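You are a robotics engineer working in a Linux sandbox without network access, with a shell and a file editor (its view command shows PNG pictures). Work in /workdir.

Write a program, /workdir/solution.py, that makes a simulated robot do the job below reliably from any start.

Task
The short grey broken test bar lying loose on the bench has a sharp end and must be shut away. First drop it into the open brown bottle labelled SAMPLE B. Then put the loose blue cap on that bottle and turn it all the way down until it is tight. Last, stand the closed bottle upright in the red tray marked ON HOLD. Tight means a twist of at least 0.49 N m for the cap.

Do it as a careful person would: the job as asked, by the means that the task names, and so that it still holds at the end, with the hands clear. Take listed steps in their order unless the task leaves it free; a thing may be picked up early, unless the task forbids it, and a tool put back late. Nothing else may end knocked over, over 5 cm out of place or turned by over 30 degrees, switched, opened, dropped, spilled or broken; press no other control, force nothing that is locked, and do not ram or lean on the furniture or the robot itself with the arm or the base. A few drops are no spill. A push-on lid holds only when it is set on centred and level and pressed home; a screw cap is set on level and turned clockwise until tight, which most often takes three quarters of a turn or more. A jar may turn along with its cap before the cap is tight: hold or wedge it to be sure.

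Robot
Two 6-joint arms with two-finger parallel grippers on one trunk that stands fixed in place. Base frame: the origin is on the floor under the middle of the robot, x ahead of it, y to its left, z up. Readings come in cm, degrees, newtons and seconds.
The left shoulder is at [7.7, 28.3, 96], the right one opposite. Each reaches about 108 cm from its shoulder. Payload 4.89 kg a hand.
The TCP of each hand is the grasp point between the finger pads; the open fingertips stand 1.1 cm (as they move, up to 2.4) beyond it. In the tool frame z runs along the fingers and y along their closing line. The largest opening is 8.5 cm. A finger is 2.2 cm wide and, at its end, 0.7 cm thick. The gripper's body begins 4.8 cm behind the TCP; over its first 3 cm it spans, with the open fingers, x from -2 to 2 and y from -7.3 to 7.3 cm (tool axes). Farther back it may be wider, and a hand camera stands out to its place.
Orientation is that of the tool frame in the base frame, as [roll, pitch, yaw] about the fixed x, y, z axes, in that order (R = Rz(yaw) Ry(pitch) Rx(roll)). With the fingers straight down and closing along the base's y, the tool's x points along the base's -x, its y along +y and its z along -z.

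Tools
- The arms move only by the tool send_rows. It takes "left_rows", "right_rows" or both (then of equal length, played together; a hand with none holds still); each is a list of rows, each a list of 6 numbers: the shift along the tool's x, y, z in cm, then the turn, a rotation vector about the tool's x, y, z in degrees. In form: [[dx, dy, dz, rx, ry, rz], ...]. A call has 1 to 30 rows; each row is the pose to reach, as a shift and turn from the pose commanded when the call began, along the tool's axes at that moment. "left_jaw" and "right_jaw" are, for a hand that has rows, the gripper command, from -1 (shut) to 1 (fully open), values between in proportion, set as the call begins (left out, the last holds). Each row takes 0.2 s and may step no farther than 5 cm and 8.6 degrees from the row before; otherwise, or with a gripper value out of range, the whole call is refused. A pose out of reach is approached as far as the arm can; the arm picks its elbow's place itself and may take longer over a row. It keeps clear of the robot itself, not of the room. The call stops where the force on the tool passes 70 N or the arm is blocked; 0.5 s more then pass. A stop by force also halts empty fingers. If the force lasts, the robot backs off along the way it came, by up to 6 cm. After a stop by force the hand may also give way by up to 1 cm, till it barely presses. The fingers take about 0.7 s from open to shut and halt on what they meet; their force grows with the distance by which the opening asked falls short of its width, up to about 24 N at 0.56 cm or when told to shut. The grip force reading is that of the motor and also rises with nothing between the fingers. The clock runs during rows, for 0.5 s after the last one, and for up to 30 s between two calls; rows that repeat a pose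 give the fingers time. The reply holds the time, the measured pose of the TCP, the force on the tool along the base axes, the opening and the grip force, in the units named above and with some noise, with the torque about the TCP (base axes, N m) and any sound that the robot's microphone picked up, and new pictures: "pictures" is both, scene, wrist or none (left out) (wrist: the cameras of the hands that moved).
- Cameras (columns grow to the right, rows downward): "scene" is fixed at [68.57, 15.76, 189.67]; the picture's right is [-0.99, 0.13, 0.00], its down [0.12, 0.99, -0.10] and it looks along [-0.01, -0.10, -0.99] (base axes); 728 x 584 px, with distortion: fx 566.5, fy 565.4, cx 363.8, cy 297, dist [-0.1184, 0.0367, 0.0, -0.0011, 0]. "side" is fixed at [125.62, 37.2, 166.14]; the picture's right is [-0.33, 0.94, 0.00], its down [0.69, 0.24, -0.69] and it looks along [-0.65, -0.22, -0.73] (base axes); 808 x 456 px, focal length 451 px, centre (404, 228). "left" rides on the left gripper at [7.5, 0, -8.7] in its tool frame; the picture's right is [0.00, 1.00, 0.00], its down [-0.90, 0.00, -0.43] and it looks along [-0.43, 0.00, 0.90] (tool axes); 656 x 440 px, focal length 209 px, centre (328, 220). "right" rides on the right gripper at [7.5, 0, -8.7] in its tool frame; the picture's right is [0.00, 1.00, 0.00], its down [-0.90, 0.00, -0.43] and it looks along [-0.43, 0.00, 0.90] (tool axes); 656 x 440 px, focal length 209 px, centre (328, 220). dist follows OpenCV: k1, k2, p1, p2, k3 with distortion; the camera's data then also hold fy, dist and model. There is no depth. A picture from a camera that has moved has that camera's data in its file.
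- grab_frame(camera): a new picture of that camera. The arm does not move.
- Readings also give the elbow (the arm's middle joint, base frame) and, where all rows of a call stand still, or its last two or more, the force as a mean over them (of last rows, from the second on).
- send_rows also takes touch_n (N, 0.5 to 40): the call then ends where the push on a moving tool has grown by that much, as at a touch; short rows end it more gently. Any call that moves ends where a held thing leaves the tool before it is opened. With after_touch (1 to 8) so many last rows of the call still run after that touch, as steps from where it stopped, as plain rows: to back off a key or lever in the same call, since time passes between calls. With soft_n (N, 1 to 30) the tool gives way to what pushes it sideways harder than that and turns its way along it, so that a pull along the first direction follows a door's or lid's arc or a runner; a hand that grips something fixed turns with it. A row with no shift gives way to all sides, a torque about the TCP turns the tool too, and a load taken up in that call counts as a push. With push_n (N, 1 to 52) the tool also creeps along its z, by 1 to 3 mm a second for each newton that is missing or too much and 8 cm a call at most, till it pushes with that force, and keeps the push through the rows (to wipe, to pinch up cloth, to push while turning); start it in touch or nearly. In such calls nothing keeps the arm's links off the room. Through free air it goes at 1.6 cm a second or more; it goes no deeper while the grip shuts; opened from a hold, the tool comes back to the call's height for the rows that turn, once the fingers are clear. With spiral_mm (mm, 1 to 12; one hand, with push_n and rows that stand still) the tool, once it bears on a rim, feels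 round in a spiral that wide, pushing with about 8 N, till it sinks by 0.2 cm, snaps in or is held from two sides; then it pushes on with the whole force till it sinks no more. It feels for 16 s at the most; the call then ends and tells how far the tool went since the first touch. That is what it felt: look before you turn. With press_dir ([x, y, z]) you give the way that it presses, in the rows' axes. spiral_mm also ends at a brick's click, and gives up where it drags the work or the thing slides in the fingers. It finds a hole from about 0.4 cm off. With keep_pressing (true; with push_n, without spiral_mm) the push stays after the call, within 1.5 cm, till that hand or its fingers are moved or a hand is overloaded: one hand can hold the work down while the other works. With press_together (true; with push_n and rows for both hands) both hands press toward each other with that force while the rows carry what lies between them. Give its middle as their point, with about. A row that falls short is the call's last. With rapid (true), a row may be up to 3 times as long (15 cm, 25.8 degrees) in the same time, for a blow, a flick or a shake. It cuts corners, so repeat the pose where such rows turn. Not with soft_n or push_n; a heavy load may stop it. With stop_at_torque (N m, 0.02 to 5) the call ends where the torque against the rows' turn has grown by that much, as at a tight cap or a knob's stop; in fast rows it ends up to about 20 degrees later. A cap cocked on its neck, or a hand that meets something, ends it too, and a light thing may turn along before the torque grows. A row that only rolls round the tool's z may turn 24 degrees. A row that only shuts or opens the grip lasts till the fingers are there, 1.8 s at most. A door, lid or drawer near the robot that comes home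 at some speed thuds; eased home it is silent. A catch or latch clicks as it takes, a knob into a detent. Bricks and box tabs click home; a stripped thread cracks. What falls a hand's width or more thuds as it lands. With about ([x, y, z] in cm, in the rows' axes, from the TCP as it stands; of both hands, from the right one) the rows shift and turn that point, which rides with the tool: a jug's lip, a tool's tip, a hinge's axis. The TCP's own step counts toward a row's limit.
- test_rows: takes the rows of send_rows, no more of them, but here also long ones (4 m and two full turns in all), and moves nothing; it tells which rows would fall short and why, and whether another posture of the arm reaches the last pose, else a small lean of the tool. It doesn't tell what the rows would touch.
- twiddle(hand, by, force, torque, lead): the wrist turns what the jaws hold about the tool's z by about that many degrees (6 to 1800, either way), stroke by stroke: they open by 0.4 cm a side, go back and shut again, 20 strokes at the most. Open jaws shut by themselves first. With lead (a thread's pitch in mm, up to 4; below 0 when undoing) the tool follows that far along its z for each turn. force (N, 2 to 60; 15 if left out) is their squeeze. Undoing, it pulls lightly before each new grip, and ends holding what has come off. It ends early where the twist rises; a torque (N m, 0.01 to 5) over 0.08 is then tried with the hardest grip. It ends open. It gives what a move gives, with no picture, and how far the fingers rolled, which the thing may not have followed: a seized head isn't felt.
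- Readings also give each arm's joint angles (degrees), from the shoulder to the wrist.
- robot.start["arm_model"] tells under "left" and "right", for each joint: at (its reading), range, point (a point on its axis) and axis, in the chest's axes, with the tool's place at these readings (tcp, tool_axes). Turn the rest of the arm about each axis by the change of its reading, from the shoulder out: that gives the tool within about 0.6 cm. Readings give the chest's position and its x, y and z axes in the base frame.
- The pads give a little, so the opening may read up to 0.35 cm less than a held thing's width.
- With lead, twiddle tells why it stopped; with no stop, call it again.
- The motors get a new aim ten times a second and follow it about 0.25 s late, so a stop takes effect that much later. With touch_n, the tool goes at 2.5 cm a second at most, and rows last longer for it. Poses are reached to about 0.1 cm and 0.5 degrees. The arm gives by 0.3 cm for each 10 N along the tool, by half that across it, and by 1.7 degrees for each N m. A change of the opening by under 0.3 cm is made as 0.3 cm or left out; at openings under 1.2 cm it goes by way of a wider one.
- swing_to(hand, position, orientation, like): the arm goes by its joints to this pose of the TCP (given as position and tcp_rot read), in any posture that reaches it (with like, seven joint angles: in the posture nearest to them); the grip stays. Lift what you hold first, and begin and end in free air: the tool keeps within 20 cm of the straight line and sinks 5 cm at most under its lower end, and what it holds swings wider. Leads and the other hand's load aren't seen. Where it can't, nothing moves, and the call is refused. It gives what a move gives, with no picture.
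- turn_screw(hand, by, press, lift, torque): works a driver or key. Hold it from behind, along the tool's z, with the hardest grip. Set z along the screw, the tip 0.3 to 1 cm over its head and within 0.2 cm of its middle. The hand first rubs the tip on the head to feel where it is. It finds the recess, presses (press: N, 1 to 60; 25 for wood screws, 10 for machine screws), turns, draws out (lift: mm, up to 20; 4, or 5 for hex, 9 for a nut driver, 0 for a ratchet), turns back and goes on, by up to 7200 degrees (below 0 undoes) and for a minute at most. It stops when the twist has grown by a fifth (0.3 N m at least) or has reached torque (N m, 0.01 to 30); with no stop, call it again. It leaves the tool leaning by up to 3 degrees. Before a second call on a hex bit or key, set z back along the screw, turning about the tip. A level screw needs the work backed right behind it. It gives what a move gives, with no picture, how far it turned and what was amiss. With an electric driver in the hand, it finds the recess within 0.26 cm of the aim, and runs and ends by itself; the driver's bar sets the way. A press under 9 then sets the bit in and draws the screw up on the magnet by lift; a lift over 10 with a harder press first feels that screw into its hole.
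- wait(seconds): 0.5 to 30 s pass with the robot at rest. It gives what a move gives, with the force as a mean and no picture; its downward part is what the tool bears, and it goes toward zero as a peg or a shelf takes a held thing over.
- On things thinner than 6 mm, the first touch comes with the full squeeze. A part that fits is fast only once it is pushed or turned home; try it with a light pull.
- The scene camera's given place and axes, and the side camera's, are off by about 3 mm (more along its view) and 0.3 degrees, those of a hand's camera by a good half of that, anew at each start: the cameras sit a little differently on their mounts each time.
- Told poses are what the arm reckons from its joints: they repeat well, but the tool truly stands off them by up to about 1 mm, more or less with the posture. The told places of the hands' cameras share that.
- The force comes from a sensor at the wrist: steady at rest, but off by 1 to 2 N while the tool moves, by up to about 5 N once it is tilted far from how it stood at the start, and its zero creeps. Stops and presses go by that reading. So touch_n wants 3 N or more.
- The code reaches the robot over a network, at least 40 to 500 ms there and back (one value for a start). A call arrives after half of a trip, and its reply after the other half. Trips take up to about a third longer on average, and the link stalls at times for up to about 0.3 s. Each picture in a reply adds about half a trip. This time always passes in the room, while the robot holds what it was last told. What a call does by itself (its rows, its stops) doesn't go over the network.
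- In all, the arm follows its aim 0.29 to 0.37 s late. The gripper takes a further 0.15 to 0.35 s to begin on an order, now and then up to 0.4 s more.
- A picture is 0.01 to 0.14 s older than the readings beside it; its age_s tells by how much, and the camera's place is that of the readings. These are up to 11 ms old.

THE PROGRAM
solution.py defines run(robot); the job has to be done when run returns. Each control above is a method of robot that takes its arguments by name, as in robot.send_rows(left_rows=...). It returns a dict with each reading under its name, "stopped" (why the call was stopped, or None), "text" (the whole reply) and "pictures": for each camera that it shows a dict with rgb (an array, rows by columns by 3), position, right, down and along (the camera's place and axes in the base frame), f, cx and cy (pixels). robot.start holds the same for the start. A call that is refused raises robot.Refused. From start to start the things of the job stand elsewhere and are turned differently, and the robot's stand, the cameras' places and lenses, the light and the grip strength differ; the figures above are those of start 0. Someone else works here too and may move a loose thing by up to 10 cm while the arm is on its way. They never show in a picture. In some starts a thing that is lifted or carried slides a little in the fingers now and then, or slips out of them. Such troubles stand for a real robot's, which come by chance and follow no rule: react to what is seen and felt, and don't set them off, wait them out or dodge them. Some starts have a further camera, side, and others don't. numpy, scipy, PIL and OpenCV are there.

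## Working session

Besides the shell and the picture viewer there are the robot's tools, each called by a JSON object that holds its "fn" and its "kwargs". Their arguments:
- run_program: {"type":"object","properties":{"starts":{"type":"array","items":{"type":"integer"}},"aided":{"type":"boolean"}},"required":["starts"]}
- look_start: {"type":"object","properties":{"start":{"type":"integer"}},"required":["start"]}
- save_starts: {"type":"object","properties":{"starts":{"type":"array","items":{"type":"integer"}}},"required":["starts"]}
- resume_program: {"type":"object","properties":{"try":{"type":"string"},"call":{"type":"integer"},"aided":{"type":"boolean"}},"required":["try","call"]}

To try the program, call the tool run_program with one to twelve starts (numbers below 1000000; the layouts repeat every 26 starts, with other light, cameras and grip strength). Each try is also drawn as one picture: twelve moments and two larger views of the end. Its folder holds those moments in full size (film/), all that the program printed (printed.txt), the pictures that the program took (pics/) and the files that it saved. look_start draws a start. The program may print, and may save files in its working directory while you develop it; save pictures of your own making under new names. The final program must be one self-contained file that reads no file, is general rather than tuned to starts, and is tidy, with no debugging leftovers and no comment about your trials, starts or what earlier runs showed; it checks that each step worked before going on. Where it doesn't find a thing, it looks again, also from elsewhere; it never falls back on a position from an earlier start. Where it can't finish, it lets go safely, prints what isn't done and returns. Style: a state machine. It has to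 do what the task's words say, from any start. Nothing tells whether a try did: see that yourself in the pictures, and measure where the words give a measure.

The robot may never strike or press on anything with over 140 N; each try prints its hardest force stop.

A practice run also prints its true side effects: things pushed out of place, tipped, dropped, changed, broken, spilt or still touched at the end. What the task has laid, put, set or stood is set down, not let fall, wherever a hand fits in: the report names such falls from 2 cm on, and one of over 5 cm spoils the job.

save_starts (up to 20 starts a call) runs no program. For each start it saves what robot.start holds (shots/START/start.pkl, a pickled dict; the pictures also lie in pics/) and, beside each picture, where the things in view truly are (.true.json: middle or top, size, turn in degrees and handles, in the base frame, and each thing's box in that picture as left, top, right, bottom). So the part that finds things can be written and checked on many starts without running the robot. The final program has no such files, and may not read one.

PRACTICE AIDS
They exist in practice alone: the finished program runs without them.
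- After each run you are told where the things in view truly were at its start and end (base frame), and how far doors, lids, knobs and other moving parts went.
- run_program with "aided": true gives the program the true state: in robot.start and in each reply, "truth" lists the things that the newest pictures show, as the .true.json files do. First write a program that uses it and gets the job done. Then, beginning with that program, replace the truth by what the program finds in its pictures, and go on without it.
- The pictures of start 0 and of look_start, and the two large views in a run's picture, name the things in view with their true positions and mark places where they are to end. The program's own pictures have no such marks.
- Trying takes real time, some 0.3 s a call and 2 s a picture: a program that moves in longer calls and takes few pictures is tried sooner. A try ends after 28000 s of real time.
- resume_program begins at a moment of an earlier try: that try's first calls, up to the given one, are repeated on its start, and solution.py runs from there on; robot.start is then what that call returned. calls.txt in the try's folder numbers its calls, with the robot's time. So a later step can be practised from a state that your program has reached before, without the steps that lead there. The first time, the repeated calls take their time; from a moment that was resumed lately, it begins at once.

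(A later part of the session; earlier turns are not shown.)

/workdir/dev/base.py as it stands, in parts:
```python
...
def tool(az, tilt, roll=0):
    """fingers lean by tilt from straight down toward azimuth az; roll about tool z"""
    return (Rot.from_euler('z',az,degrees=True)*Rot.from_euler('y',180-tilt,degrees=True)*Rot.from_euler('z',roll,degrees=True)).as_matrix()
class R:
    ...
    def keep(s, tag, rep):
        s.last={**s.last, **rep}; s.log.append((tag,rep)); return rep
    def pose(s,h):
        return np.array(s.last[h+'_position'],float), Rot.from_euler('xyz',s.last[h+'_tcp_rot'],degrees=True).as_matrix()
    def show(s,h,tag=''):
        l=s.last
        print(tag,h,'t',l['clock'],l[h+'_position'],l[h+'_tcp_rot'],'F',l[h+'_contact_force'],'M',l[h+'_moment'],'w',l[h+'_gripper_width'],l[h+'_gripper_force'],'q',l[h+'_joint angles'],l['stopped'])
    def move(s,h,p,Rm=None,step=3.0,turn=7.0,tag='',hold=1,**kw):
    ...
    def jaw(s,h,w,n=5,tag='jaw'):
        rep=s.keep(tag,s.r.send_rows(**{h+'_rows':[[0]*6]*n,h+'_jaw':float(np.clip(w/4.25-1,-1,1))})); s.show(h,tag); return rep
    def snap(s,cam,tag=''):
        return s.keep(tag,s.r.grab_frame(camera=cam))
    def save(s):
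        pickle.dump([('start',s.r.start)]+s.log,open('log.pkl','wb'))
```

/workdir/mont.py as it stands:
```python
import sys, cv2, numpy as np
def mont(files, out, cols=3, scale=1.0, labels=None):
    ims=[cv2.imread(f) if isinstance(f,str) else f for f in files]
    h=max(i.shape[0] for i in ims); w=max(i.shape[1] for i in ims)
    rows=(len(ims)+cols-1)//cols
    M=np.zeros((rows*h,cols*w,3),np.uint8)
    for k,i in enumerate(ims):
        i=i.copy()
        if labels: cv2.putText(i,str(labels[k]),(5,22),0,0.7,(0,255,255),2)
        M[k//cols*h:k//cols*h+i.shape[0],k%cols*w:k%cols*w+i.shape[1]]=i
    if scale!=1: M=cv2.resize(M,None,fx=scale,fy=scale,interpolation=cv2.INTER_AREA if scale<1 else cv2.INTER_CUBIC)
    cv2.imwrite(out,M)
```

View /workdir/v/a.png

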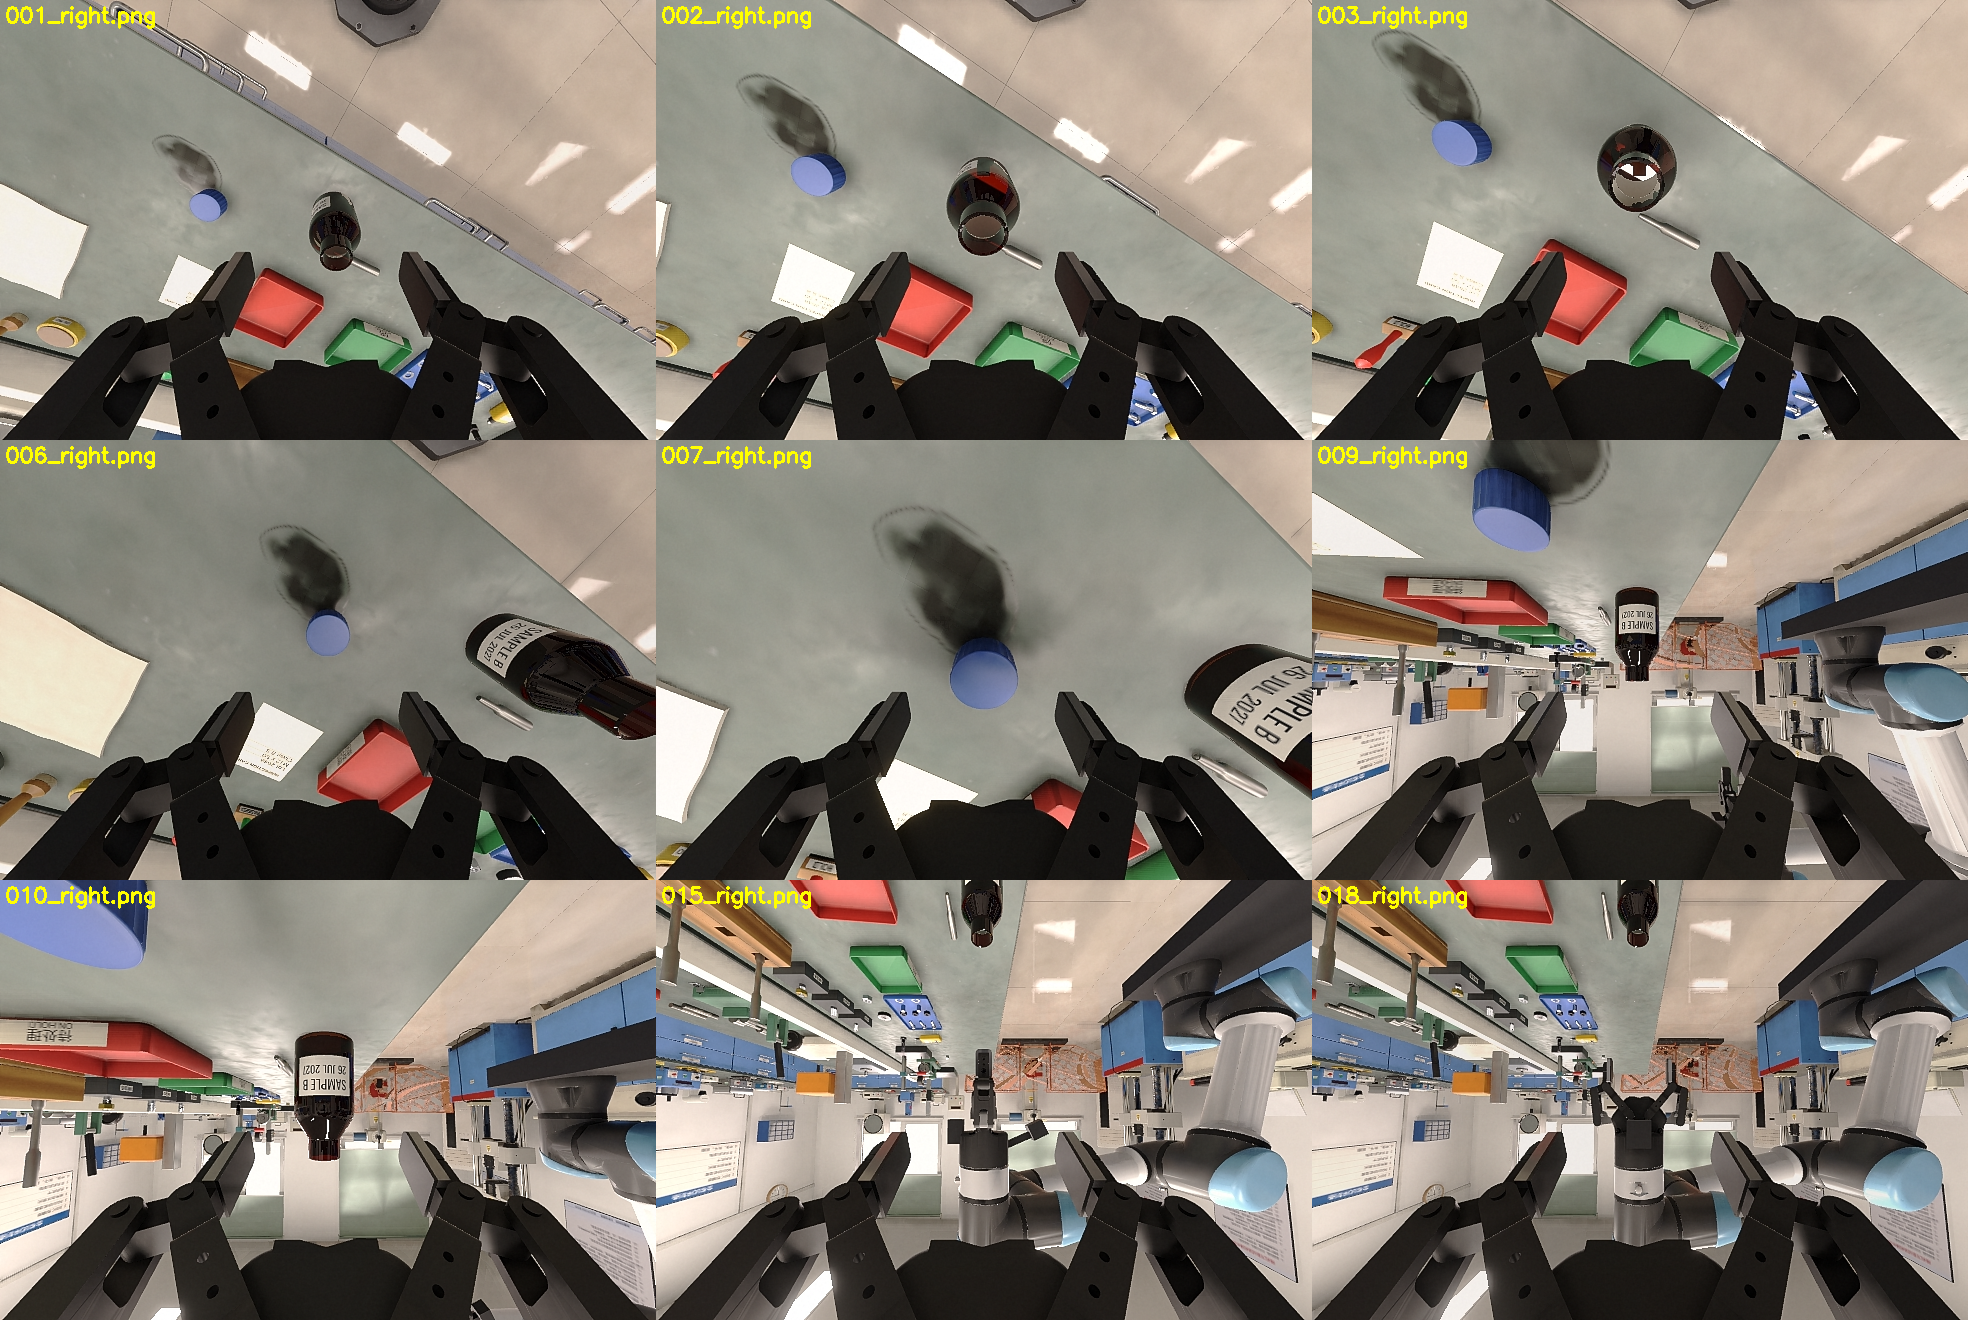

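```bash
cd /workdir; cat > dev/cam.py <<'E'
import numpy as np, cv2, pickle
def project(c,P):
    d=np.asarray(P,float)-c['position']
    z=d@c['along']; x=d@c['right']/z; y=d@c['down']/z
    if c.get('dist') is not None:
        k1,k2,p1,p2,k3=c['dist']; r2=x*x+y*y; g=1+k1*r2+k2*r2**2+k3*r2**3
        x,y=x*g+2*p1*x*y+p2*(r2+2*x*x), y*g+p1*(r2+2*y*y)+2*p2*x*y
    return np.stack([c['cx']+c['f']*x,c['cy']+c.get('fy',c['f'])*y],-1)
def rect(c,o,u,v,ur,vr,s=20,grid=True,off=0.5):
    us=np.arange(ur[0],ur[1],1/s); vs=np.arange(vr[1],vr[0],-1/s)
    P=np.array(o,float)+us[None,:,None]*np.array(u,float)+vs[:,None,None]*np.array(v,float)
    m=(project(c,P)-off).astype(np.float32)
    im=cv2.remap(c['rgb'][...,::-1].copy(),m[...,0],m[...,1],cv2.INTER_CUBIC)
    im=(255*(im/255.)**0.7).astype(np.uint8)
    if grid:
        for a in range(int(np.ceil(ur[0])),int(ur[1])+1):
            for b in range(int(np.ceil(vr[0])),int(vr[1])+1):
                cv2.circle(im,(int(round((a-ur[0])*s)),int(round((vr[1]-b)*s))),2 if a%5==0 and b%5==0 else 1,(0,0,255) if a%5==0 or b%5==0 else (0,255,0),-1)
    return im
def load(p): return pickle.load(open(p+'/log.pkl','rb'))
E
python3 -c "
from mont import *
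from dev.cam import *
L=load('runs/003_start0')
D={t:r for t,r in L if r.get('pictures')}
ims=[rect(D['g1']['pictures']['right'],[68,13,115],[1,0,0],[0,0,1],(-12,12),(-4,22))]
for g in ['g2','g3','g4']: ims.append(rect(D[g]['pictures']['right'],[68,13,115],[1,0,0],[0,0,1],(-12,12),(-4,22)))
ims.append(rect(D['b5']['pictures']['right'],[68.3,13.1,80],[1,0,0],[0,0,1],(-8,8),(-2,15),30))
ims.append(rect(D['bar2']['pictures']['left'],[75,22.1,80.75],[1,0,0],[0,1,0],(-6,6),(-6.5,6.5),40))
ims.append(rect(D['b3']['pictures']['right'],[68.3,13.1,93.6],[1,0,0],[0,1,0],(-4,4),(-4,4),60))
ims.append(rect(D['c2']['pictures']['right'],[77,-5,82.6],[1,0,0],[0,1,0],(-4,4),(-4,4),60))
mont(ims,'v/a.png',4)
"
```

```text
(no output)
```

View /workdir/v/a.png

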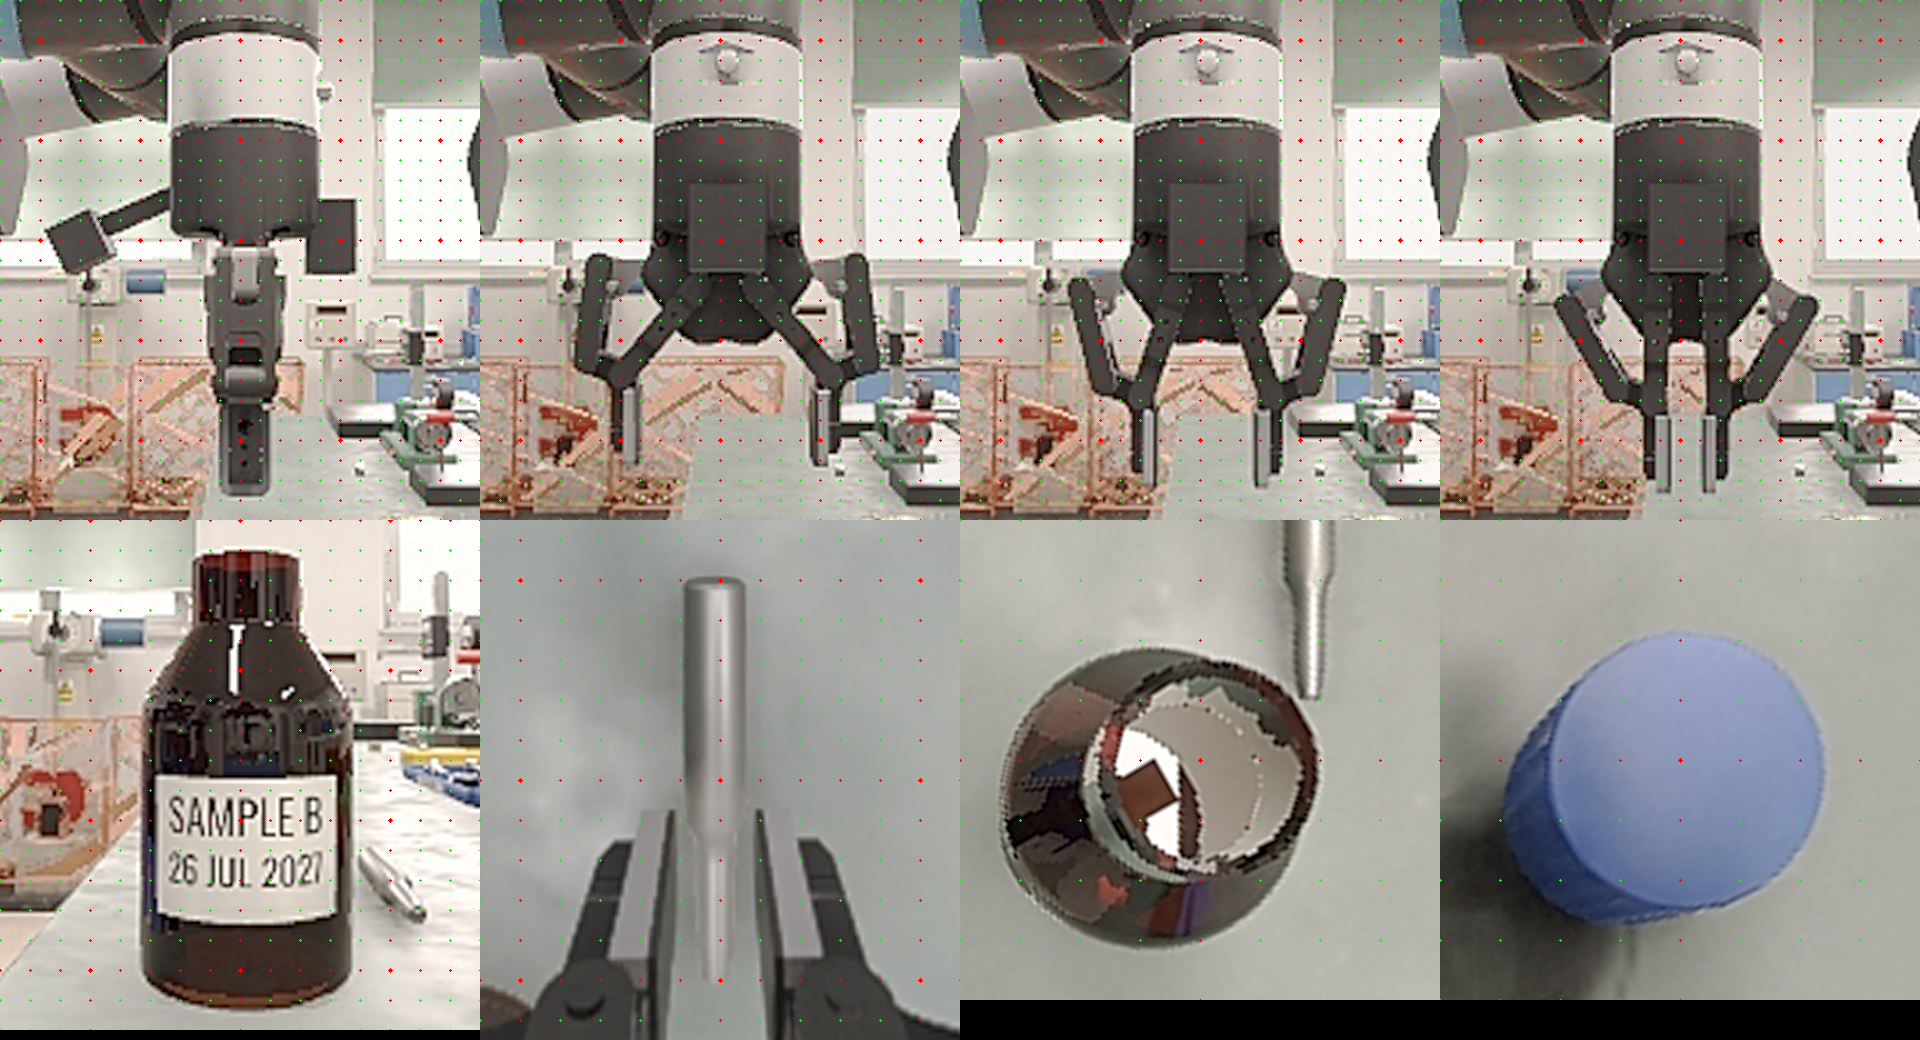

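```bash
cd /workdir; cat dev/base.py > solution.py; cat >> solution.py <<'E'
def tr(r):
    rep=r.snap('scene'); 
    for t in rep['truth']:
        if t['name'] in('pulled bar half','lab bottle','cap'): print('   T',t['name'],t['centre'],t['yaw'],t['tilt'],t['foot_top_z'])
def run(robot):
    r=R(robot)
    try:
        b=np.array([68.3,13.1,80])
        t1=15
        Rp=tool(-90,t1,180)
        c,s=np.cos(np.radians(t1)),np.sin(np.radians(t1))
        zt=80.25+2.45*c+1.1*s
        p=np.array([75,27.05-1.0,zt])
        r.move('left',p+[0,0,20],tool(-0,0,0),jaw=0.0)
        r.move('left',p+[0,0,20],tool(-90,0,-179.9))
        r.move('left',p+[0,0,5],Rp,pictures='wrist',tag='pre')
        r.jaw('left',2.6)
        r.move('left',p+[0,0,0.5],Rp,pictures='wrist',tag='pre2')
        r.move('left',p+[0,0,-1],Rp,touch_n=4,step=0.2,tag='touch')
        r.move('left',p,Rp)
        r.jaw('left',0)
        p0,R0=r.pose('left'); tip=R0.T@(np.array([75,17.15,80.75])-p0); print('tip',tip)
        r.move('left',p+[0,0,3],Rp,pictures='wrist',tag='held'); tr(r)
        r.move('left',p+[0,0,22],Rp)
        Rd=tool(-20,90-t1,0)
        r.move('left',p+[0,0,22],tool(0,0,0))
        r.move('left',b+[0,0,16]-Rd@tip,Rd,pictures='wrist',tag='over'); tr(r)
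        r.move('left',b+[0,0,13.6-7]-Rd@tip,Rd,pictures='wrist',tag='in',touch_n=4); tr(r)
        print(r.jaw('left',4)['text']); tr(r)
        r.move('left',b+[0,0,16]-Rd@tip,Rd,pictures='wrist',tag='out')
        az=-25; u=np.array([np.cos(np.radians(az)),np.sin(np.radians(az)),0])
        Rh=tool(az,65)
        r.move('left',b+[0,0,22]-u*9,Rh,jaw=1)
        r.move('left',b+[0,0,5.8]-u*9,Rh,pictures='wrist',tag='h1')
        r.move('left',b+[0,0,5.8]-u*0.7,Rh,pictures='wrist',tag='h2',touch_n=5)
        r.jaw('left',0); tr(r)
        cp=np.array([77,-5,80])
        r.move('right',cp+[0,0,20],tool(30,0),jaw=0.6)
        r.move('right',cp+[0,0,2.8],tool(30,0),pictures='wrist',tag='c')
        r.jaw('right',0)
        r.move('right',cp+[0,0,19],tool(30,0),pictures='wrist',tag='cheld')
        r.move('right',cp+[0,0,19],tool(30,0,-160),pictures='wrist',tag='cheld')
        r.move('right',b+[0,0,19],tool(30,0,-160),pictures='both',tag='cover'); tr(r)
        rep=r.move('right',b+[0,0,12],tool(30,0,-160),pictures='both',tag='cdown',touch_n=5,step=0.3); tr(r); print(rep['text'])
        for k in range(11):
            rep=r.keep('turn',robot.send_rows(right_rows=[[0,0,0,0,0,6*(i+1)] for i in range(5)],push_n=8,stop_at_torque=0.6))
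            r.show('right','turn'); r.show('left','   ')
            if k==0 or rep['stopped']: print(rep['text'])
            if rep['stopped']: break
        tr(r)
        r.snap('left','l'); r.snap('side','s')
    finally:
        r.save()
E
```

```text
(no output)
```

{"fn": "run_program", "kwargs": {"starts": [0], "aided": true}}

```text
start 0: the program ran to its end; ended at 92 s after 47 calls; force stops 0; side effects: tensile half is still touched; lab bottle is still touched; picture: runs/004_start0/film.png
truly, at the start (base frame, cm): pulled bar half middle [75.0, 22.1, 80.8], turned 90.0 degrees; lab bottle middle [68.3, 13.1, 86.8], turned -1.0 degrees; red hold tray middle [93.3, 13.9, 81.5], turned -5.0 degrees
truly, at the end (base frame, cm): lab bottle middle [68.3, 13.1, 86.8], turned -1.0 degrees; red hold tray middle [93.3, 13.9, 81.5], turned -5.0 degrees; cap middle [79.0, -2.8, 82.4], turned 139.0 degrees; third gauging bench drawer middle [77.0, 39.0, 66.5], slid to 0.0 (shut 0.0, open 38.0); inspection card middle [98.0, -3.0, 80.0], turned -94.0 degrees; green accepted tray middle [95.0, 38.0, 81.5], turned -89.0 degrees; fourth gauging bench top drawer middle [77.0, -23.0, 66.5], slid to 0.0 (shut 0.0, open 38.0)
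truly, parts that move: third gauging bench drawer slides from 0 (shut) to 380 (open) mm: 0 at the start, 0 to 0 on the way, 0 at the end; fourth gauging bench top drawer slides from 0 (shut) to 380 (open) mm: 0 at the start, 0 to 0 on the way, 0 at the end
4 q [7.7, 46.4, 0.0, 120.4, 230.6, 74.1, -7.8] None
turn right t 81.0 [68.3, 13.12, 92.67] [179.9, 0.6, -140.0] F [-1.1, 0.3, 8.1] M [-0.1, 0.0, 0.02] w 0.0 14.2 q [32.2, 51.2, 0.0, 47.5, 99.2, 89.9, -7.8] None
    left t 81.0 [67.74, 13.41, 85.84] [179.8, 64.9, 154.5] F [1.7, 4.0, -3.6] M [-0.32, -0.25, -0.41] w 6.93 23.9 q [7.7, 46.4, 0.0, 120.4, 230.6, 74.1, -7.8] None
turn right t 82.7 [68.33, 13.13, 92.67] [179.8, 0.4, -169.9] F [-0.2, -0.5, 8.4] M [-0.09, 0.14, 0.03] w 0.0 14.5 q [32.2, 51.4, 0.0, 47.1, 98.8, 89.9, 22.1] None
    left t 82.7 [67.74, 13.41, 85.84] [179.8, 64.9, 154.4] F [2.1, 3.2, -3.6] M [-0.25, -0.21, -0.43] w 6.93 23.7 q [7.7, 46.4, 0.0, 120.4, 230.6, 74.1, -7.8] None
turn right t 84.5 [68.3, 13.13, 92.66] [179.5, 0.0, 160.1] F [-1.6, -0.6, 8.1] M [-0.04, 0.05, 0.05] w 0.0 12.9 q [32.1, 51.3, 0.0, 47.1, 98.8, 89.7, 52.0] None
    left t 84.5 [67.74, 13.41, 85.84] [179.8, 64.8, 154.4] F [1.9, 3.4, -3.8] M [-0.3, -0.32, -0.39] w 6.93 23.6 q [7.7, 46.4, 0.0, 120.4, 230.5, 74.1, -7.8] None
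turn right t 86.3 [68.32, 13.16, 92.68] [179.5, -0.1, 130.4] F [-0.6, -0.1, 8.5] M [-0.03, 0.11, 0.03] w 0.0 13.1 q [32.2, 51.3, 0.0, 47.3, 99.1, 89.8, 81.8] None
    left t 86.3 [67.74, 13.41, 85.84] [179.8, 64.9, 154.4] F [2.0, 3.7, -3.7] M [-0.3, -0.19, -0.4] w 6.93 24.0 q [7.7, 46.4, 0.0, 120.4, 230.6, 74.1, -7.8] None
turn right t 88.0 [68.32, 13.12, 92.68] [179.8, -0.3, 100.0] F [-1.0, -0.4, 8.5] M [-0.07, 0.01, 0.02] w 0.0 14.0 q [32.2, 51.4, 0.0, 47.0, 98.7, 89.8, 112.1] None
    left t 88.0 [67.74, 13.41, 85.84] [179.7, 64.8, 154.4] F [1.9, 3.2, -3.7] M [-0.32, -0.18, -0.46] w 6.93 23.8 q [7.7, 46.4, 0.0, 120.4, 230.6, 74.1, -7.8] None
turn right t 89.8 [68.33, 13.15, 92.69] [180.0, -0.3, 70.2] F [-1.2, -0.8, 8.8] M [-0.02, 0.07, 0.05] w 0.0 14.0 q [32.2, 51.5, 0.0, 46.8, 98.5, 89.8, 142.0] None
    left t 89.8 [67.74, 13.41, 85.84] [179.7, 64.8, 154.4] F [1.7, 3.3, -3.5] M [-0.28, -0.37, -0.41] w 6.93 23.7 q [7.7, 46.4, 0.0, 120.4, 230.6, 74.1, -7.8] None
turn right t 91.6 [68.35, 13.16, 92.69] [-179.7, -0.4, 40.2] F [-0.4, -0.2, 8.5] M [-0.04, 0.09, 0.04] w 0.0 14.7 q [32.2, 51.4, 0.0, 46.9, 98.6, 89.7, 171.9] None
    left t 91.6 [67.74, 13.41, 85.84] [179.7, 64.9, 154.4] F [1.6, 3.2, -3.6] M [-0.28, -0.2, -0.42] w 6.93 24.1 q [7.7, 46.4, 0.0, 120.4, 230.6, 74.1, -7.8] None
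   T pulled bar half [68.5, 13.2, 85.4] 13.0 180 [80.5, 90.4]
   T lab bottle [68.3, 13.1, 86.8] -2.0 0 [80.0, 93.6]
   T cap [79.0, -2.8, 82.4] 139.0 90 [79.7, 85.0]
```

```bash
cd /workdir; grep -v -E '^(left_|right_|chest|clock)' runs/004_start0/printed.txt | cut -c1-230 | head -60
```

```text
 left t 3.3 [74.99, 26.08, 102.84] [180.0, 0.0, 180.0] F [-0.2, 0.2, 0.1] M [-0.03, -0.02, 0.0] w 4.23 0.0 q [2.1, 29.3, 0.0, 69.5, 98.8, 90.0, 2.1] None
 left t 6.9 [75.0, 26.03, 102.89] [179.9, 0.1, -90.1] F [-0.1, 0.3, -0.1] M [-0.04, -0.01, 0.01] w 4.23 0.0 q [2.2, 29.4, 0.0, 69.3, 98.5, 90.1, 92.1] None
pre left t 8.8 [75.03, 26.06, 87.97] [-180.0, -15.1, -90.2] F [-0.2, 0.6, 0.1] M [-0.07, -0.02, 0.02] w 4.23 0.0 q [-3.1, 34.9, 0.0, 84.6, 118.7, 74.9, 86.6] None
jaw left t 11.1 [75.04, 26.06, 87.97] [-180.0, -15.1, -90.2] F [0.0, 0.7, 0.1] M [-0.09, 0.0, 0.02] w 2.62 0.1 q [-3.1, 34.9, 0.0, 84.6, 118.7, 74.9, 86.6] None
pre2 left t 12.4 [74.99, 26.05, 83.38] [-179.9, -15.1, -89.7] F [-0.2, 0.7, 0.2] M [-0.09, -0.03, 0.03] w 2.62 0.0 q [-3.1, 38.1, 0.0, 87.0, 124.5, 74.9, 87.1] None
touch left t 14.5 [75.01, 26.05, 82.54] [-179.9, -15.1, -89.7] F [0.1, 0.7, 0.8] M [-0.09, 0.03, 0.01] w 2.62 0.1 q [-3.1, 38.8, 0.0, 87.3, 125.4, 74.9, 87.1] stopped in row 7 (left hand): the force on the tool changed by as much 
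 left t 15.7 [75.03, 26.04, 82.86] [-179.9, -15.1, -90.2] F [-0.2, 1.0, 0.0] M [-0.13, -0.01, 0.01] w 2.62 0.1 q [-3.1, 38.6, 0.0, 87.1, 124.9, 74.9, 86.6] None
jaw left t 17.9 [75.03, 26.04, 82.85] [-179.9, -15.1, -90.2] F [0.1, 1.2, 0.0] M [-0.16, 0.03, -0.01] w 1.57 24.4 q [-3.1, 38.6, 0.0, 87.1, 124.9, 74.9, 86.6] None
tip [8.04 0.01 4.34]
held left t 19.2 [74.99, 26.05, 85.9] [179.6, -14.4, -90.1] F [-0.4, 0.6, -1.4] M [-0.04, -0.04, 0.0] w 1.57 23.6 q [-2.9, 36.4, 0.0, 85.3, 120.6, 75.6, 86.9] None
   T pulled bar half [75.0, 22.1, 83.8] 140.0 91 [83.0, 84.7]
   T lab bottle [68.3, 13.1, 86.8] -1.0 0 [80.0, 93.6]
   T cap [77.0, -5.0, 81.3] 90.0 0 [80.0, 82.6]
 left t 21.9 [74.91, 26.11, 104.9] [-179.9, -15.3, -90.2] F [-0.3, 0.9, -1.5] M [-0.1, -0.02, -0.01] w 1.57 23.7 q [-3.3, 27.2, 0.0, 70.7, 97.1, 74.7, 86.5] None
 left t 25.4 [75.04, 26.05, 104.94] [-180.0, 0.0, -179.5] F [-0.2, 0.6, -1.2] M [-0.09, -0.06, 0.01] w 1.57 23.5 q [2.1, 28.9, 0.0, 67.0, 96.0, 90.0, 2.6] None
over left t 28.8 [66.21, 13.88, 104.88] [179.9, 75.1, 159.8] F [1.8, 3.0, -5.4] M [-0.26, -0.27, -0.51] w 1.57 23.8 q [9.6, 24.5, 0.0, 123.4, 222.8, 79.8, -2.8] None
   T pulled bar half [68.2, 13.2, 101.0] -20.0 180 [96.0, 105.9]
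   T lab bottle [68.3, 13.1, 86.8] -1.0 0 [80.0, 93.6]
   T cap [77.0, -5.0, 81.3] 90.0 0 [80.0, 82.6]
in left t 33.8 [66.35, 13.81, 95.47] [-180.0, 75.1, 159.8] F [1.4, 3.3, -4.8] M [-0.25, -0.22, -0.5] w 1.57 24.0 q [9.7, 38.4, 0.0, 123.5, 236.7, 79.9, -2.7] None
   T pulled bar half [68.4, 13.1, 91.6] -20.0 180 [86.6, 96.5]
   T lab bottle [68.3, 13.1, 86.8] -1.0 0 [80.0, 93.6]
   T cap [77.0, -5.0, 81.3] 90.0 0 [80.0, 82.6]
jaw left t 36.2 [66.35, 13.82, 95.47] [-180.0, 75.1, 159.8] F [1.5, 3.5, -3.7] M [-0.27, -0.26, -0.53] w 3.99 0.0 q [9.7, 38.4, 0.0, 123.5, 236.7, 79.9, -2.7] None
left joints allow a turn about the tool's z of: [170.0, -170.0]
   T pulled bar half [68.4, 13.1, 85.5] -20.0 180 [80.5, 90.4]
   T lab bottle [68.3, 13.1, 86.8] -1.0 0 [80.0, 93.6]
   T cap [77.0, -5.0, 81.3] 90.0 0 [80.0, 82.6]
out left t 38.2 [66.3, 13.82, 104.92] [-180.0, 75.1, 159.8] F [1.7, 3.2, -4.4] M [-0.3, -0.35, -0.55] w 3.99 0.0 q [9.7, 24.5, 0.0, 123.2, 222.6, 79.9, -2.7] None
 left t 39.9 [60.13, 16.87, 101.99] [180.0, 64.8, 155.2] F [1.8, 3.3, -2.9] M [-0.31, -0.11, -0.52] w 8.5 0.0 q [4.2, 14.8, 0.0, 134.6, 212.7, 71.4, -9.1] None
h1 left t 42.0 [60.13, 16.85, 85.8] [179.9, 64.9, 155.1] F [0.8, 2.7, -2.9] M [-0.28, -0.17, -0.39] w 8.5 0.2 q [4.2, 44.5, 0.0, 134.0, 241.8, 71.4, -9.1] None
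h2 left t 46.4 [67.73, 13.4, 85.83] [179.9, 64.8, 154.6] F [0.3, 3.3, -3.6] M [-0.38, -0.27, -0.44] w 8.5 0.1 q [7.8, 46.4, 0.0, 120.5, 230.6, 74.2, -7.7] None
jaw left t 48.8 [67.72, 13.41, 85.84] [179.9, 64.9, 154.6] F [-0.3, 4.0, -2.6] M [-0.4, -0.15, -0.47] w 6.93 24.1 q [7.7, 46.4, 0.0, 120.5, 230.6, 74.2, -7.7] None
   T pulled bar half [68.4, 13.1, 85.5] -20.0 180 [80.5, 90.4]
   T lab bottle [68.3, 13.1, 86.8] -1.0 0 [80.0, 93.6]
   T cap [77.0, -5.0, 81.3] 90.0 0 [80.0, 82.6]
 right t 52.7 [76.99, -5.0, 100.0] [179.7, 0.0, -150.2] F [0.7, -0.4, -0.9] M [0.05, 0.1, 0.01] w 6.79 0.1 q [17.8, 44.5, 0.0, 48.5, 93.0, 89.7, -12.0] None
c right t 54.9 [77.02, -5.09, 82.81] [-179.6, -0.1, -149.7] F [0.3, -0.4, -0.6] M [0.06, 0.04, 0.0] w 6.83 0.1 q [18.0, 51.0, 0.0, 62.7, 113.7, 90.4, -12.3] None
jaw right t 57.3 [77.02, -5.09, 82.83] [-179.6, -0.1, -149.7] F [0.2, -0.4, -0.4] M [0.05, 0.03, 0.01] w 4.69 23.7 q [18.0, 51.0, 0.0, 62.7, 113.7, 90.4, -12.3] None
cheld right t 59.5 [77.03, -5.08, 98.99] [179.8, 0.0, -150.1] F [0.6, 0.2, -1.1] M [-0.03, 0.09, -0.01] w 4.69 23.6 q [17.8, 44.6, 0.0, 49.8, 94.4, 89.8, -12.1] None
cheld right t 63.2 [77.04, -5.07, 98.96] [-180.0, 0.3, -45.5] F [0.4, -0.2, -0.7] M [0.03, 0.07, 0.0] w 1.29 1.9 q [17.8, 44.7, 0.0, 49.7, 94.3, 89.8, -116.7] stopped in row 16 (right hand): the held thing left the tool; the comma
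cover right t 65.9 [68.27, 13.15, 98.99] [-179.9, 0.0, 10.0] F [0.0, -0.7, -0.9] M [0.1, -0.01, 0.0] w 0.0 13.5 q [32.2, 50.6, 0.0, 39.1, 89.8, 89.9, -157.8] None
   T pulled bar half [68.4, 13.1, 85.5] -20.0 180 [80.5, 90.4]
   T lab bottle [68.3, 13.1, 86.8] -1.0 0 [80.0, 93.6]
   T cap [79.0, -2.8, 82.4] 139.0 90 [79.7, 85.0]
cdown right t 71.8 [68.29, 13.1, 92.67] [-179.9, 0.0, 10.0] F [0.2, 0.0, -0.8] M [0.01, 0.03, 0.0] w 0.0 13.3 q [32.2, 51.5, 0.0, 46.7, 98.3, 89.9, -157.8] stopped in row 25 (right hand): the force on the tool changed by as much a
   T pulled bar half [68.4, 13.1, 85.4] -20.0 180 [80.5, 90.4]
   T lab bottle [68.3, 13.1, 86.8] -1.0 0 [80.0, 93.6]
   T cap [79.0, -2.8, 82.4] 139.0 90 [79.7, 85.0]
right joints allow a turn about the tool's z of: [330.0, -10.0]
stopped in row 25 (right hand): the force on the tool changed by as much as was asked; the commanded pose now lies on the row's line, as far along as the tool got
turn right t 73.9 [68.28, 13.15, 92.66] [-179.6, -0.2, -20.1] F [-0.9, -0.6, 7.0] M [-0.03, 0.08, 0.03] w 0.0 13.8 q [32.2, 51.3, 0.0, 47.2, 98.9, 89.9, -127.7] None
    left t 73.9 [67.73, 13.41, 85.84] [179.9, 64.8, 154.5] F [1.7, 3.6, -3.4] M [-0.29, -0.16, -0.49] w 6.93 23.6 q [7.7, 46.4, 0.0, 120.4, 230.6, 74.1, -7.8] None
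right joints allow a turn about the tool's z of: [300.0, -40.0]
turn right t 75.7 [68.29, 13.15, 92.66] [-179.6, 0.1, -50.0] F [-1.0, -0.4, 8.8] M [-0.06, 0.03, 0.04] w 0.0 13.5 q [32.2, 51.3, 0.0, 47.1, 98.8, 89.8, -97.8] None
    left t 75.7 [67.74, 13.41, 85.84] [179.8, 64.8, 154.5] F [2.3, 3.1, -3.6] M [-0.36, -0.33, -0.35] w 6.93 24.1 q [7.7, 46.4, 0.0, 120.4, 230.6, 74.1, -7.8] None
turn right t 77.5 [68.29, 13.15, 92.66] [-179.7, 0.2, -80.1] F [-1.2, -0.2, 8.5] M [-0.09, 0.08, 0.03] w 0.0 13.9 q [32.2, 51.4, 0.0, 47.1, 98.8, 90.0, -67.7] None
    left t 77.5 [67.74, 13.41, 85.84] [179.8, 64.8, 154.5] F [1.8, 3.5, -3.7] M [-0.36, -0.37, -0.44] w 6.93 24.1 q [7.7, 46.4, 0.0, 120.4, 230.6, 74.1, -7.8] None
turn right t 79.2 [68.3, 13.12, 92.66] [-179.7, 0.4, -109.8] F [-0.8, -0.2, 8.3] M [0.01, -0.05, 0.03] w 0.0 14.1 q [32.2, 51.3, 0.0, 47.3, 99.0, 89.9, -37.9] None
    left t 79.2 [67.74, 13.41, 85.84] [179.8, 64.8, 154.5] F [2.0, 3.6, -3.5] M [-0.33, -0.36, -0.37] w 6.93 23.4 q [7.7, 46.4, 0.0, 120.4, 230.6, 74.1, -7.8] None
```

View /workdir/runs/004_start0/film.png

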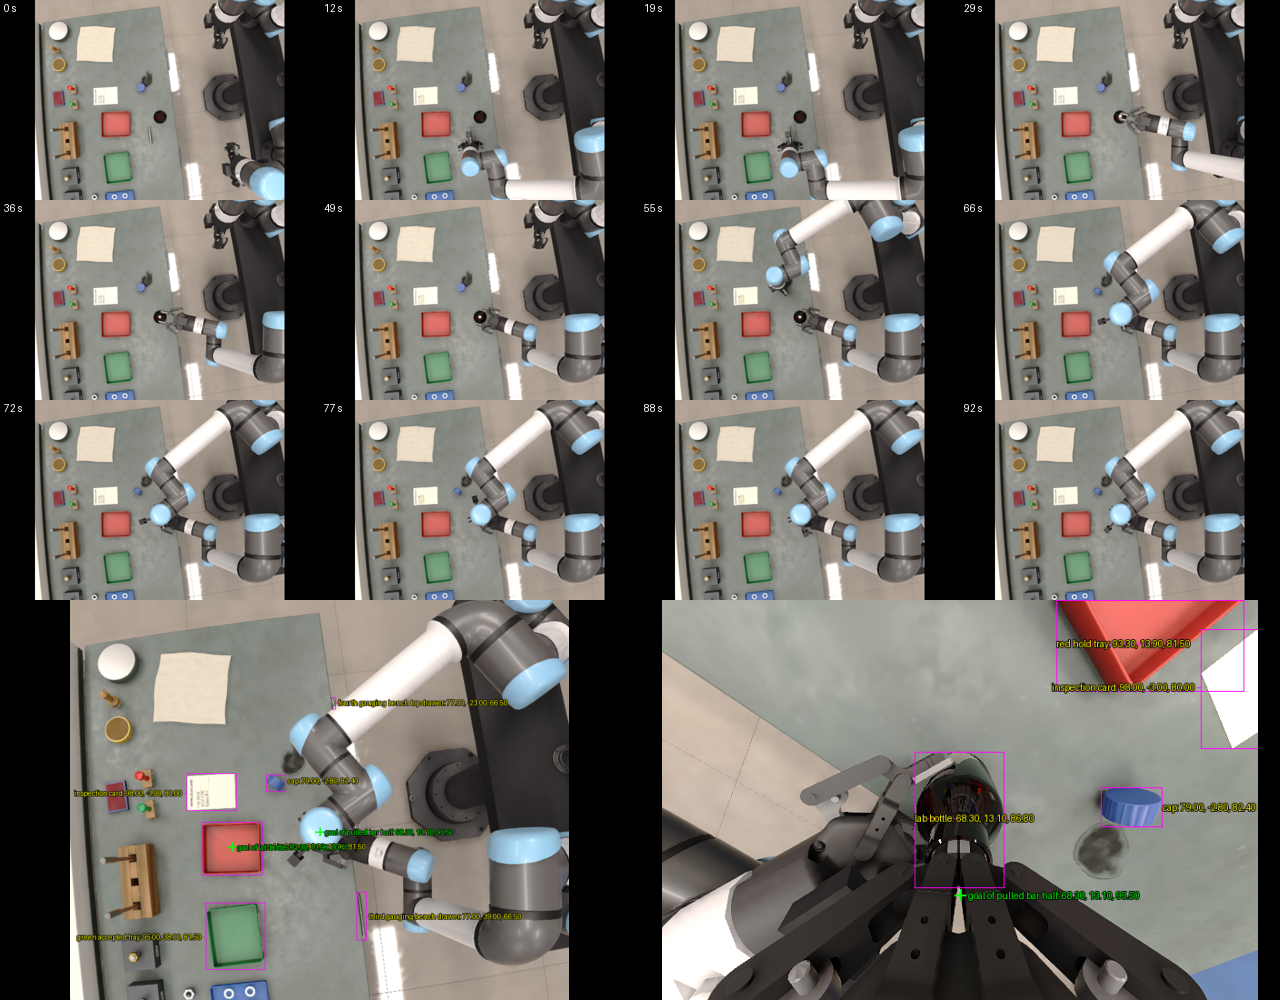

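```bash
cd /workdir; cat dev/base.py > solution.py; cat >> solution.py <<'E'
def tr(r):
    rep=r.snap('scene'); 
    for t in rep['truth']:
        if t['name'] in('pulled bar half','lab bottle','cap'): print('   T',t['name'],t['centre'],t['yaw'],t['tilt'],t['foot_top_z'])
def extra(rep): print('\n'.join(l for l in rep['text'].split('\n') if not l.startswith(('left_','right_','chest','clock'))))
def run(robot):
    r=R(robot)
    try:
        b=np.array([68.3,13.1,80])
        cp=np.array([77,-5,80])
        r.move('right',cp+[0,0,20],tool(30,0),jaw=0.6)
        r.move('right',cp+[0,0,20],tool(30,0,-150))
        r.move('right',cp+[0,0,2.8],tool(30,0,-150),pictures='wrist',tag='c')
        r.jaw('right',0)
        r.move('right',cp+[0,0,19],pictures='wrist',tag='cheld')
        r.move('right',b+[0,0,19],tool(30,0,-160),pictures='both',tag='cover'); tr(r)
        if r.last['right_gripper_width']<4: return
        rep=r.move('right',b+[0,0,12],tool(30,0,-160),pictures='both',tag='cdown',touch_n=5,step=0.3); tr(r); extra(rep)
        for k in range(11):
            rep=r.keep('turn',robot.send_rows(right_rows=[[0,0,0,0,0,6*(i+1)] for i in range(5)],push_n=8,stop_at_torque=0.6))
            r.show('right','turn'); print(rep['left_moment'])
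            extra(rep)
            if rep['stopped']: break
        tr(r)
        r.snap('left','l'); r.snap('side','s')
    finally:
        r.save()
E
grep -n "" runs/004_start0/calls.txt | sed -n 20,30p
```

```text
20:20 39.9 s send_rows
21:21 42.0 s send_rows
22:22 46.4 s send_rows
23:23 48.8 s send_rows
24:24 48.9 s grab_frame
25:25 52.7 s send_rows
26:26 54.9 s send_rows
27:27 57.3 s send_rows
28:28 59.5 s send_rows
29:29 63.2 s send_rows
30:30 65.9 s send_rows
```

{"fn": "resume_program", "kwargs": {"try": "004_start0", "call": 24, "aided": true}}

```text
start 0: the program ran to its end; ended at 92 s after 23 calls; force stops 0; side effects: lab bottle is still touched; lab bottle/cap is still touched; picture: runs/005_start0/film.png
truly, at the start (base frame, cm): pulled bar half middle [75.0, 22.1, 80.8], turned 90.0 degrees; lab bottle middle [68.3, 13.1, 86.8], turned -1.0 degrees; red hold tray middle [93.3, 13.9, 81.5], turned -5.0 degrees
truly, at the end (base frame, cm): lab bottle middle [68.3, 13.1, 86.8], turned -1.0 degrees; red hold tray middle [93.3, 13.9, 81.5], turned -5.0 degrees; cap middle [68.3, 13.1, 93.0], turned 135.0 degrees; third gauging bench drawer middle [77.0, 39.0, 66.5], slid to 0.0 (shut 0.0, open 38.0); inspection card middle [98.0, -3.0, 80.0], turned -94.0 degrees; green accepted tray middle [95.0, 38.0, 81.5], turned -89.0 degrees; fourth gauging bench top drawer middle [77.0, -23.0, 66.5], slid to 0.0 (shut 0.0, open 38.0)
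truly, parts that move: third gauging bench drawer slides from 0 (shut) to 380 (open) mm: 0 at the start, 0 to 0 on the way, 0 at the end; fourth gauging bench top drawer slides from 0 (shut) to 380 (open) mm: 0 at the start, 0 to 0 on the way, 0 at the end; fourth gauging bench middle drawer slides from 0 (shut) to 380 (open) mm: 0 at the start, 0 to 0 on the way, 0 at the end
 None
[-0.14, -0.56, -0.38]
right joints allow a turn about the tool's z of: [270.0, -70.0]
turn right t 77.5 [68.26, 13.09, 94.66] [179.9, -0.1, -79.8] F [0.1, 1.0, 6.4] M [-0.08, 0.1, 0.01] w 4.69 23.4 q [32.2, 51.2, 0.0, 44.4, 95.4, 90.0, -68.0] None
[-0.46, -0.17, -0.46]
right joints allow a turn about the tool's z of: [240.0, -100.0]
turn right t 79.3 [68.26, 13.1, 94.65] [179.9, 0.0, -109.8] F [-2.8, -0.8, 7.0] M [-0.05, 0.02, 0.04] w 4.69 23.3 q [32.2, 51.1, 0.0, 44.6, 95.6, 89.9, -38.1] None
[-0.36, -0.33, -0.45]
right joints allow a turn about the tool's z of: [210.0, -130.0]
turn right t 81.1 [68.27, 13.11, 94.62] [179.9, 0.0, -140.0] F [-2.9, -0.4, 6.5] M [-0.08, 0.1, 0.04] w 4.69 23.3 q [32.2, 51.1, 0.0, 44.5, 95.6, 89.9, -7.8] None
[-0.37, -0.25, -0.46]
right joints allow a turn about the tool's z of: [180.0, -160.0]
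turn right t 82.8 [68.27, 13.12, 94.58] [179.9, -0.1, -169.8] F [-3.3, -0.8, 8.8] M [-0.08, 0.12, 0.04] w 4.69 22.9 q [32.2, 51.2, 0.0, 44.5, 95.6, 89.9, 22.0] None
[-0.37, -0.23, -0.45]
right joints allow a turn about the tool's z of: [150.0, -190.0]
turn right t 84.6 [68.28, 13.14, 94.55] [180.0, 0.0, 160.0] F [-2.7, -0.5, 6.4] M [-0.07, 0.14, 0.04] w 4.69 23.3 q [32.2, 51.2, 0.0, 44.5, 95.6, 90.0, 52.2] None
[-0.37, -0.23, -0.45]
right joints allow a turn about the tool's z of: [120.0, -220.0]
turn right t 86.3 [68.27, 13.14, 94.49] [-180.0, 0.1, 130.2] F [0.1, 0.4, 6.1] M [-0.14, 0.2, 0.03] w 4.69 23.2 q [32.3, 51.2, 0.0, 44.6, 95.7, 90.1, 82.1] None
[-0.34, -0.27, -0.45]
right joints allow a turn about the tool's z of: [90.0, -250.0]
turn right t 88.1 [68.3, 13.14, 94.46] [-180.0, 0.0, 100.2] F [-2.0, 0.2, 6.5] M [-0.05, 0.14, 0.04] w 4.69 23.2 q [32.2, 51.2, 0.0, 44.6, 95.7, 89.9, 112.0] None
[-0.3, -0.27, -0.47]
right joints allow a turn about the tool's z of: [60.0, -280.0]
turn right t 89.8 [68.28, 13.16, 94.44] [180.0, 0.0, 70.3] F [0.2, -1.0, 8.2] M [-0.01, 0.23, 0.03] w 4.69 23.3 q [32.2, 51.2, 0.0, 44.7, 95.9, 90.0, 141.9] None
[-0.3, -0.35, -0.38]
right joints allow a turn about the tool's z of: [30.0, -310.0]
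turn right t 91.6 [68.29, 13.15, 94.4] [-180.0, 0.0, 40.2] F [0.1, -0.6, 6.4] M [-0.06, 0.22, 0.03] w 4.69 23.4 q [32.2, 51.2, 0.0, 44.7, 95.9, 90.0, 172.0] None
[-0.32, -0.25, -0.42]
right joints allow a turn about the tool's z of: [0.0, -340.0]
   T pulled bar half [68.4, 13.1, 85.4] -20.0 180 [80.5, 90.4]
   T lab bottle [68.3, 13.1, 86.8] -1.0 0 [80.0, 93.6]
   T cap [68.3, 13.1, 93.0] 135.0 0 [91.7, 94.3]
```

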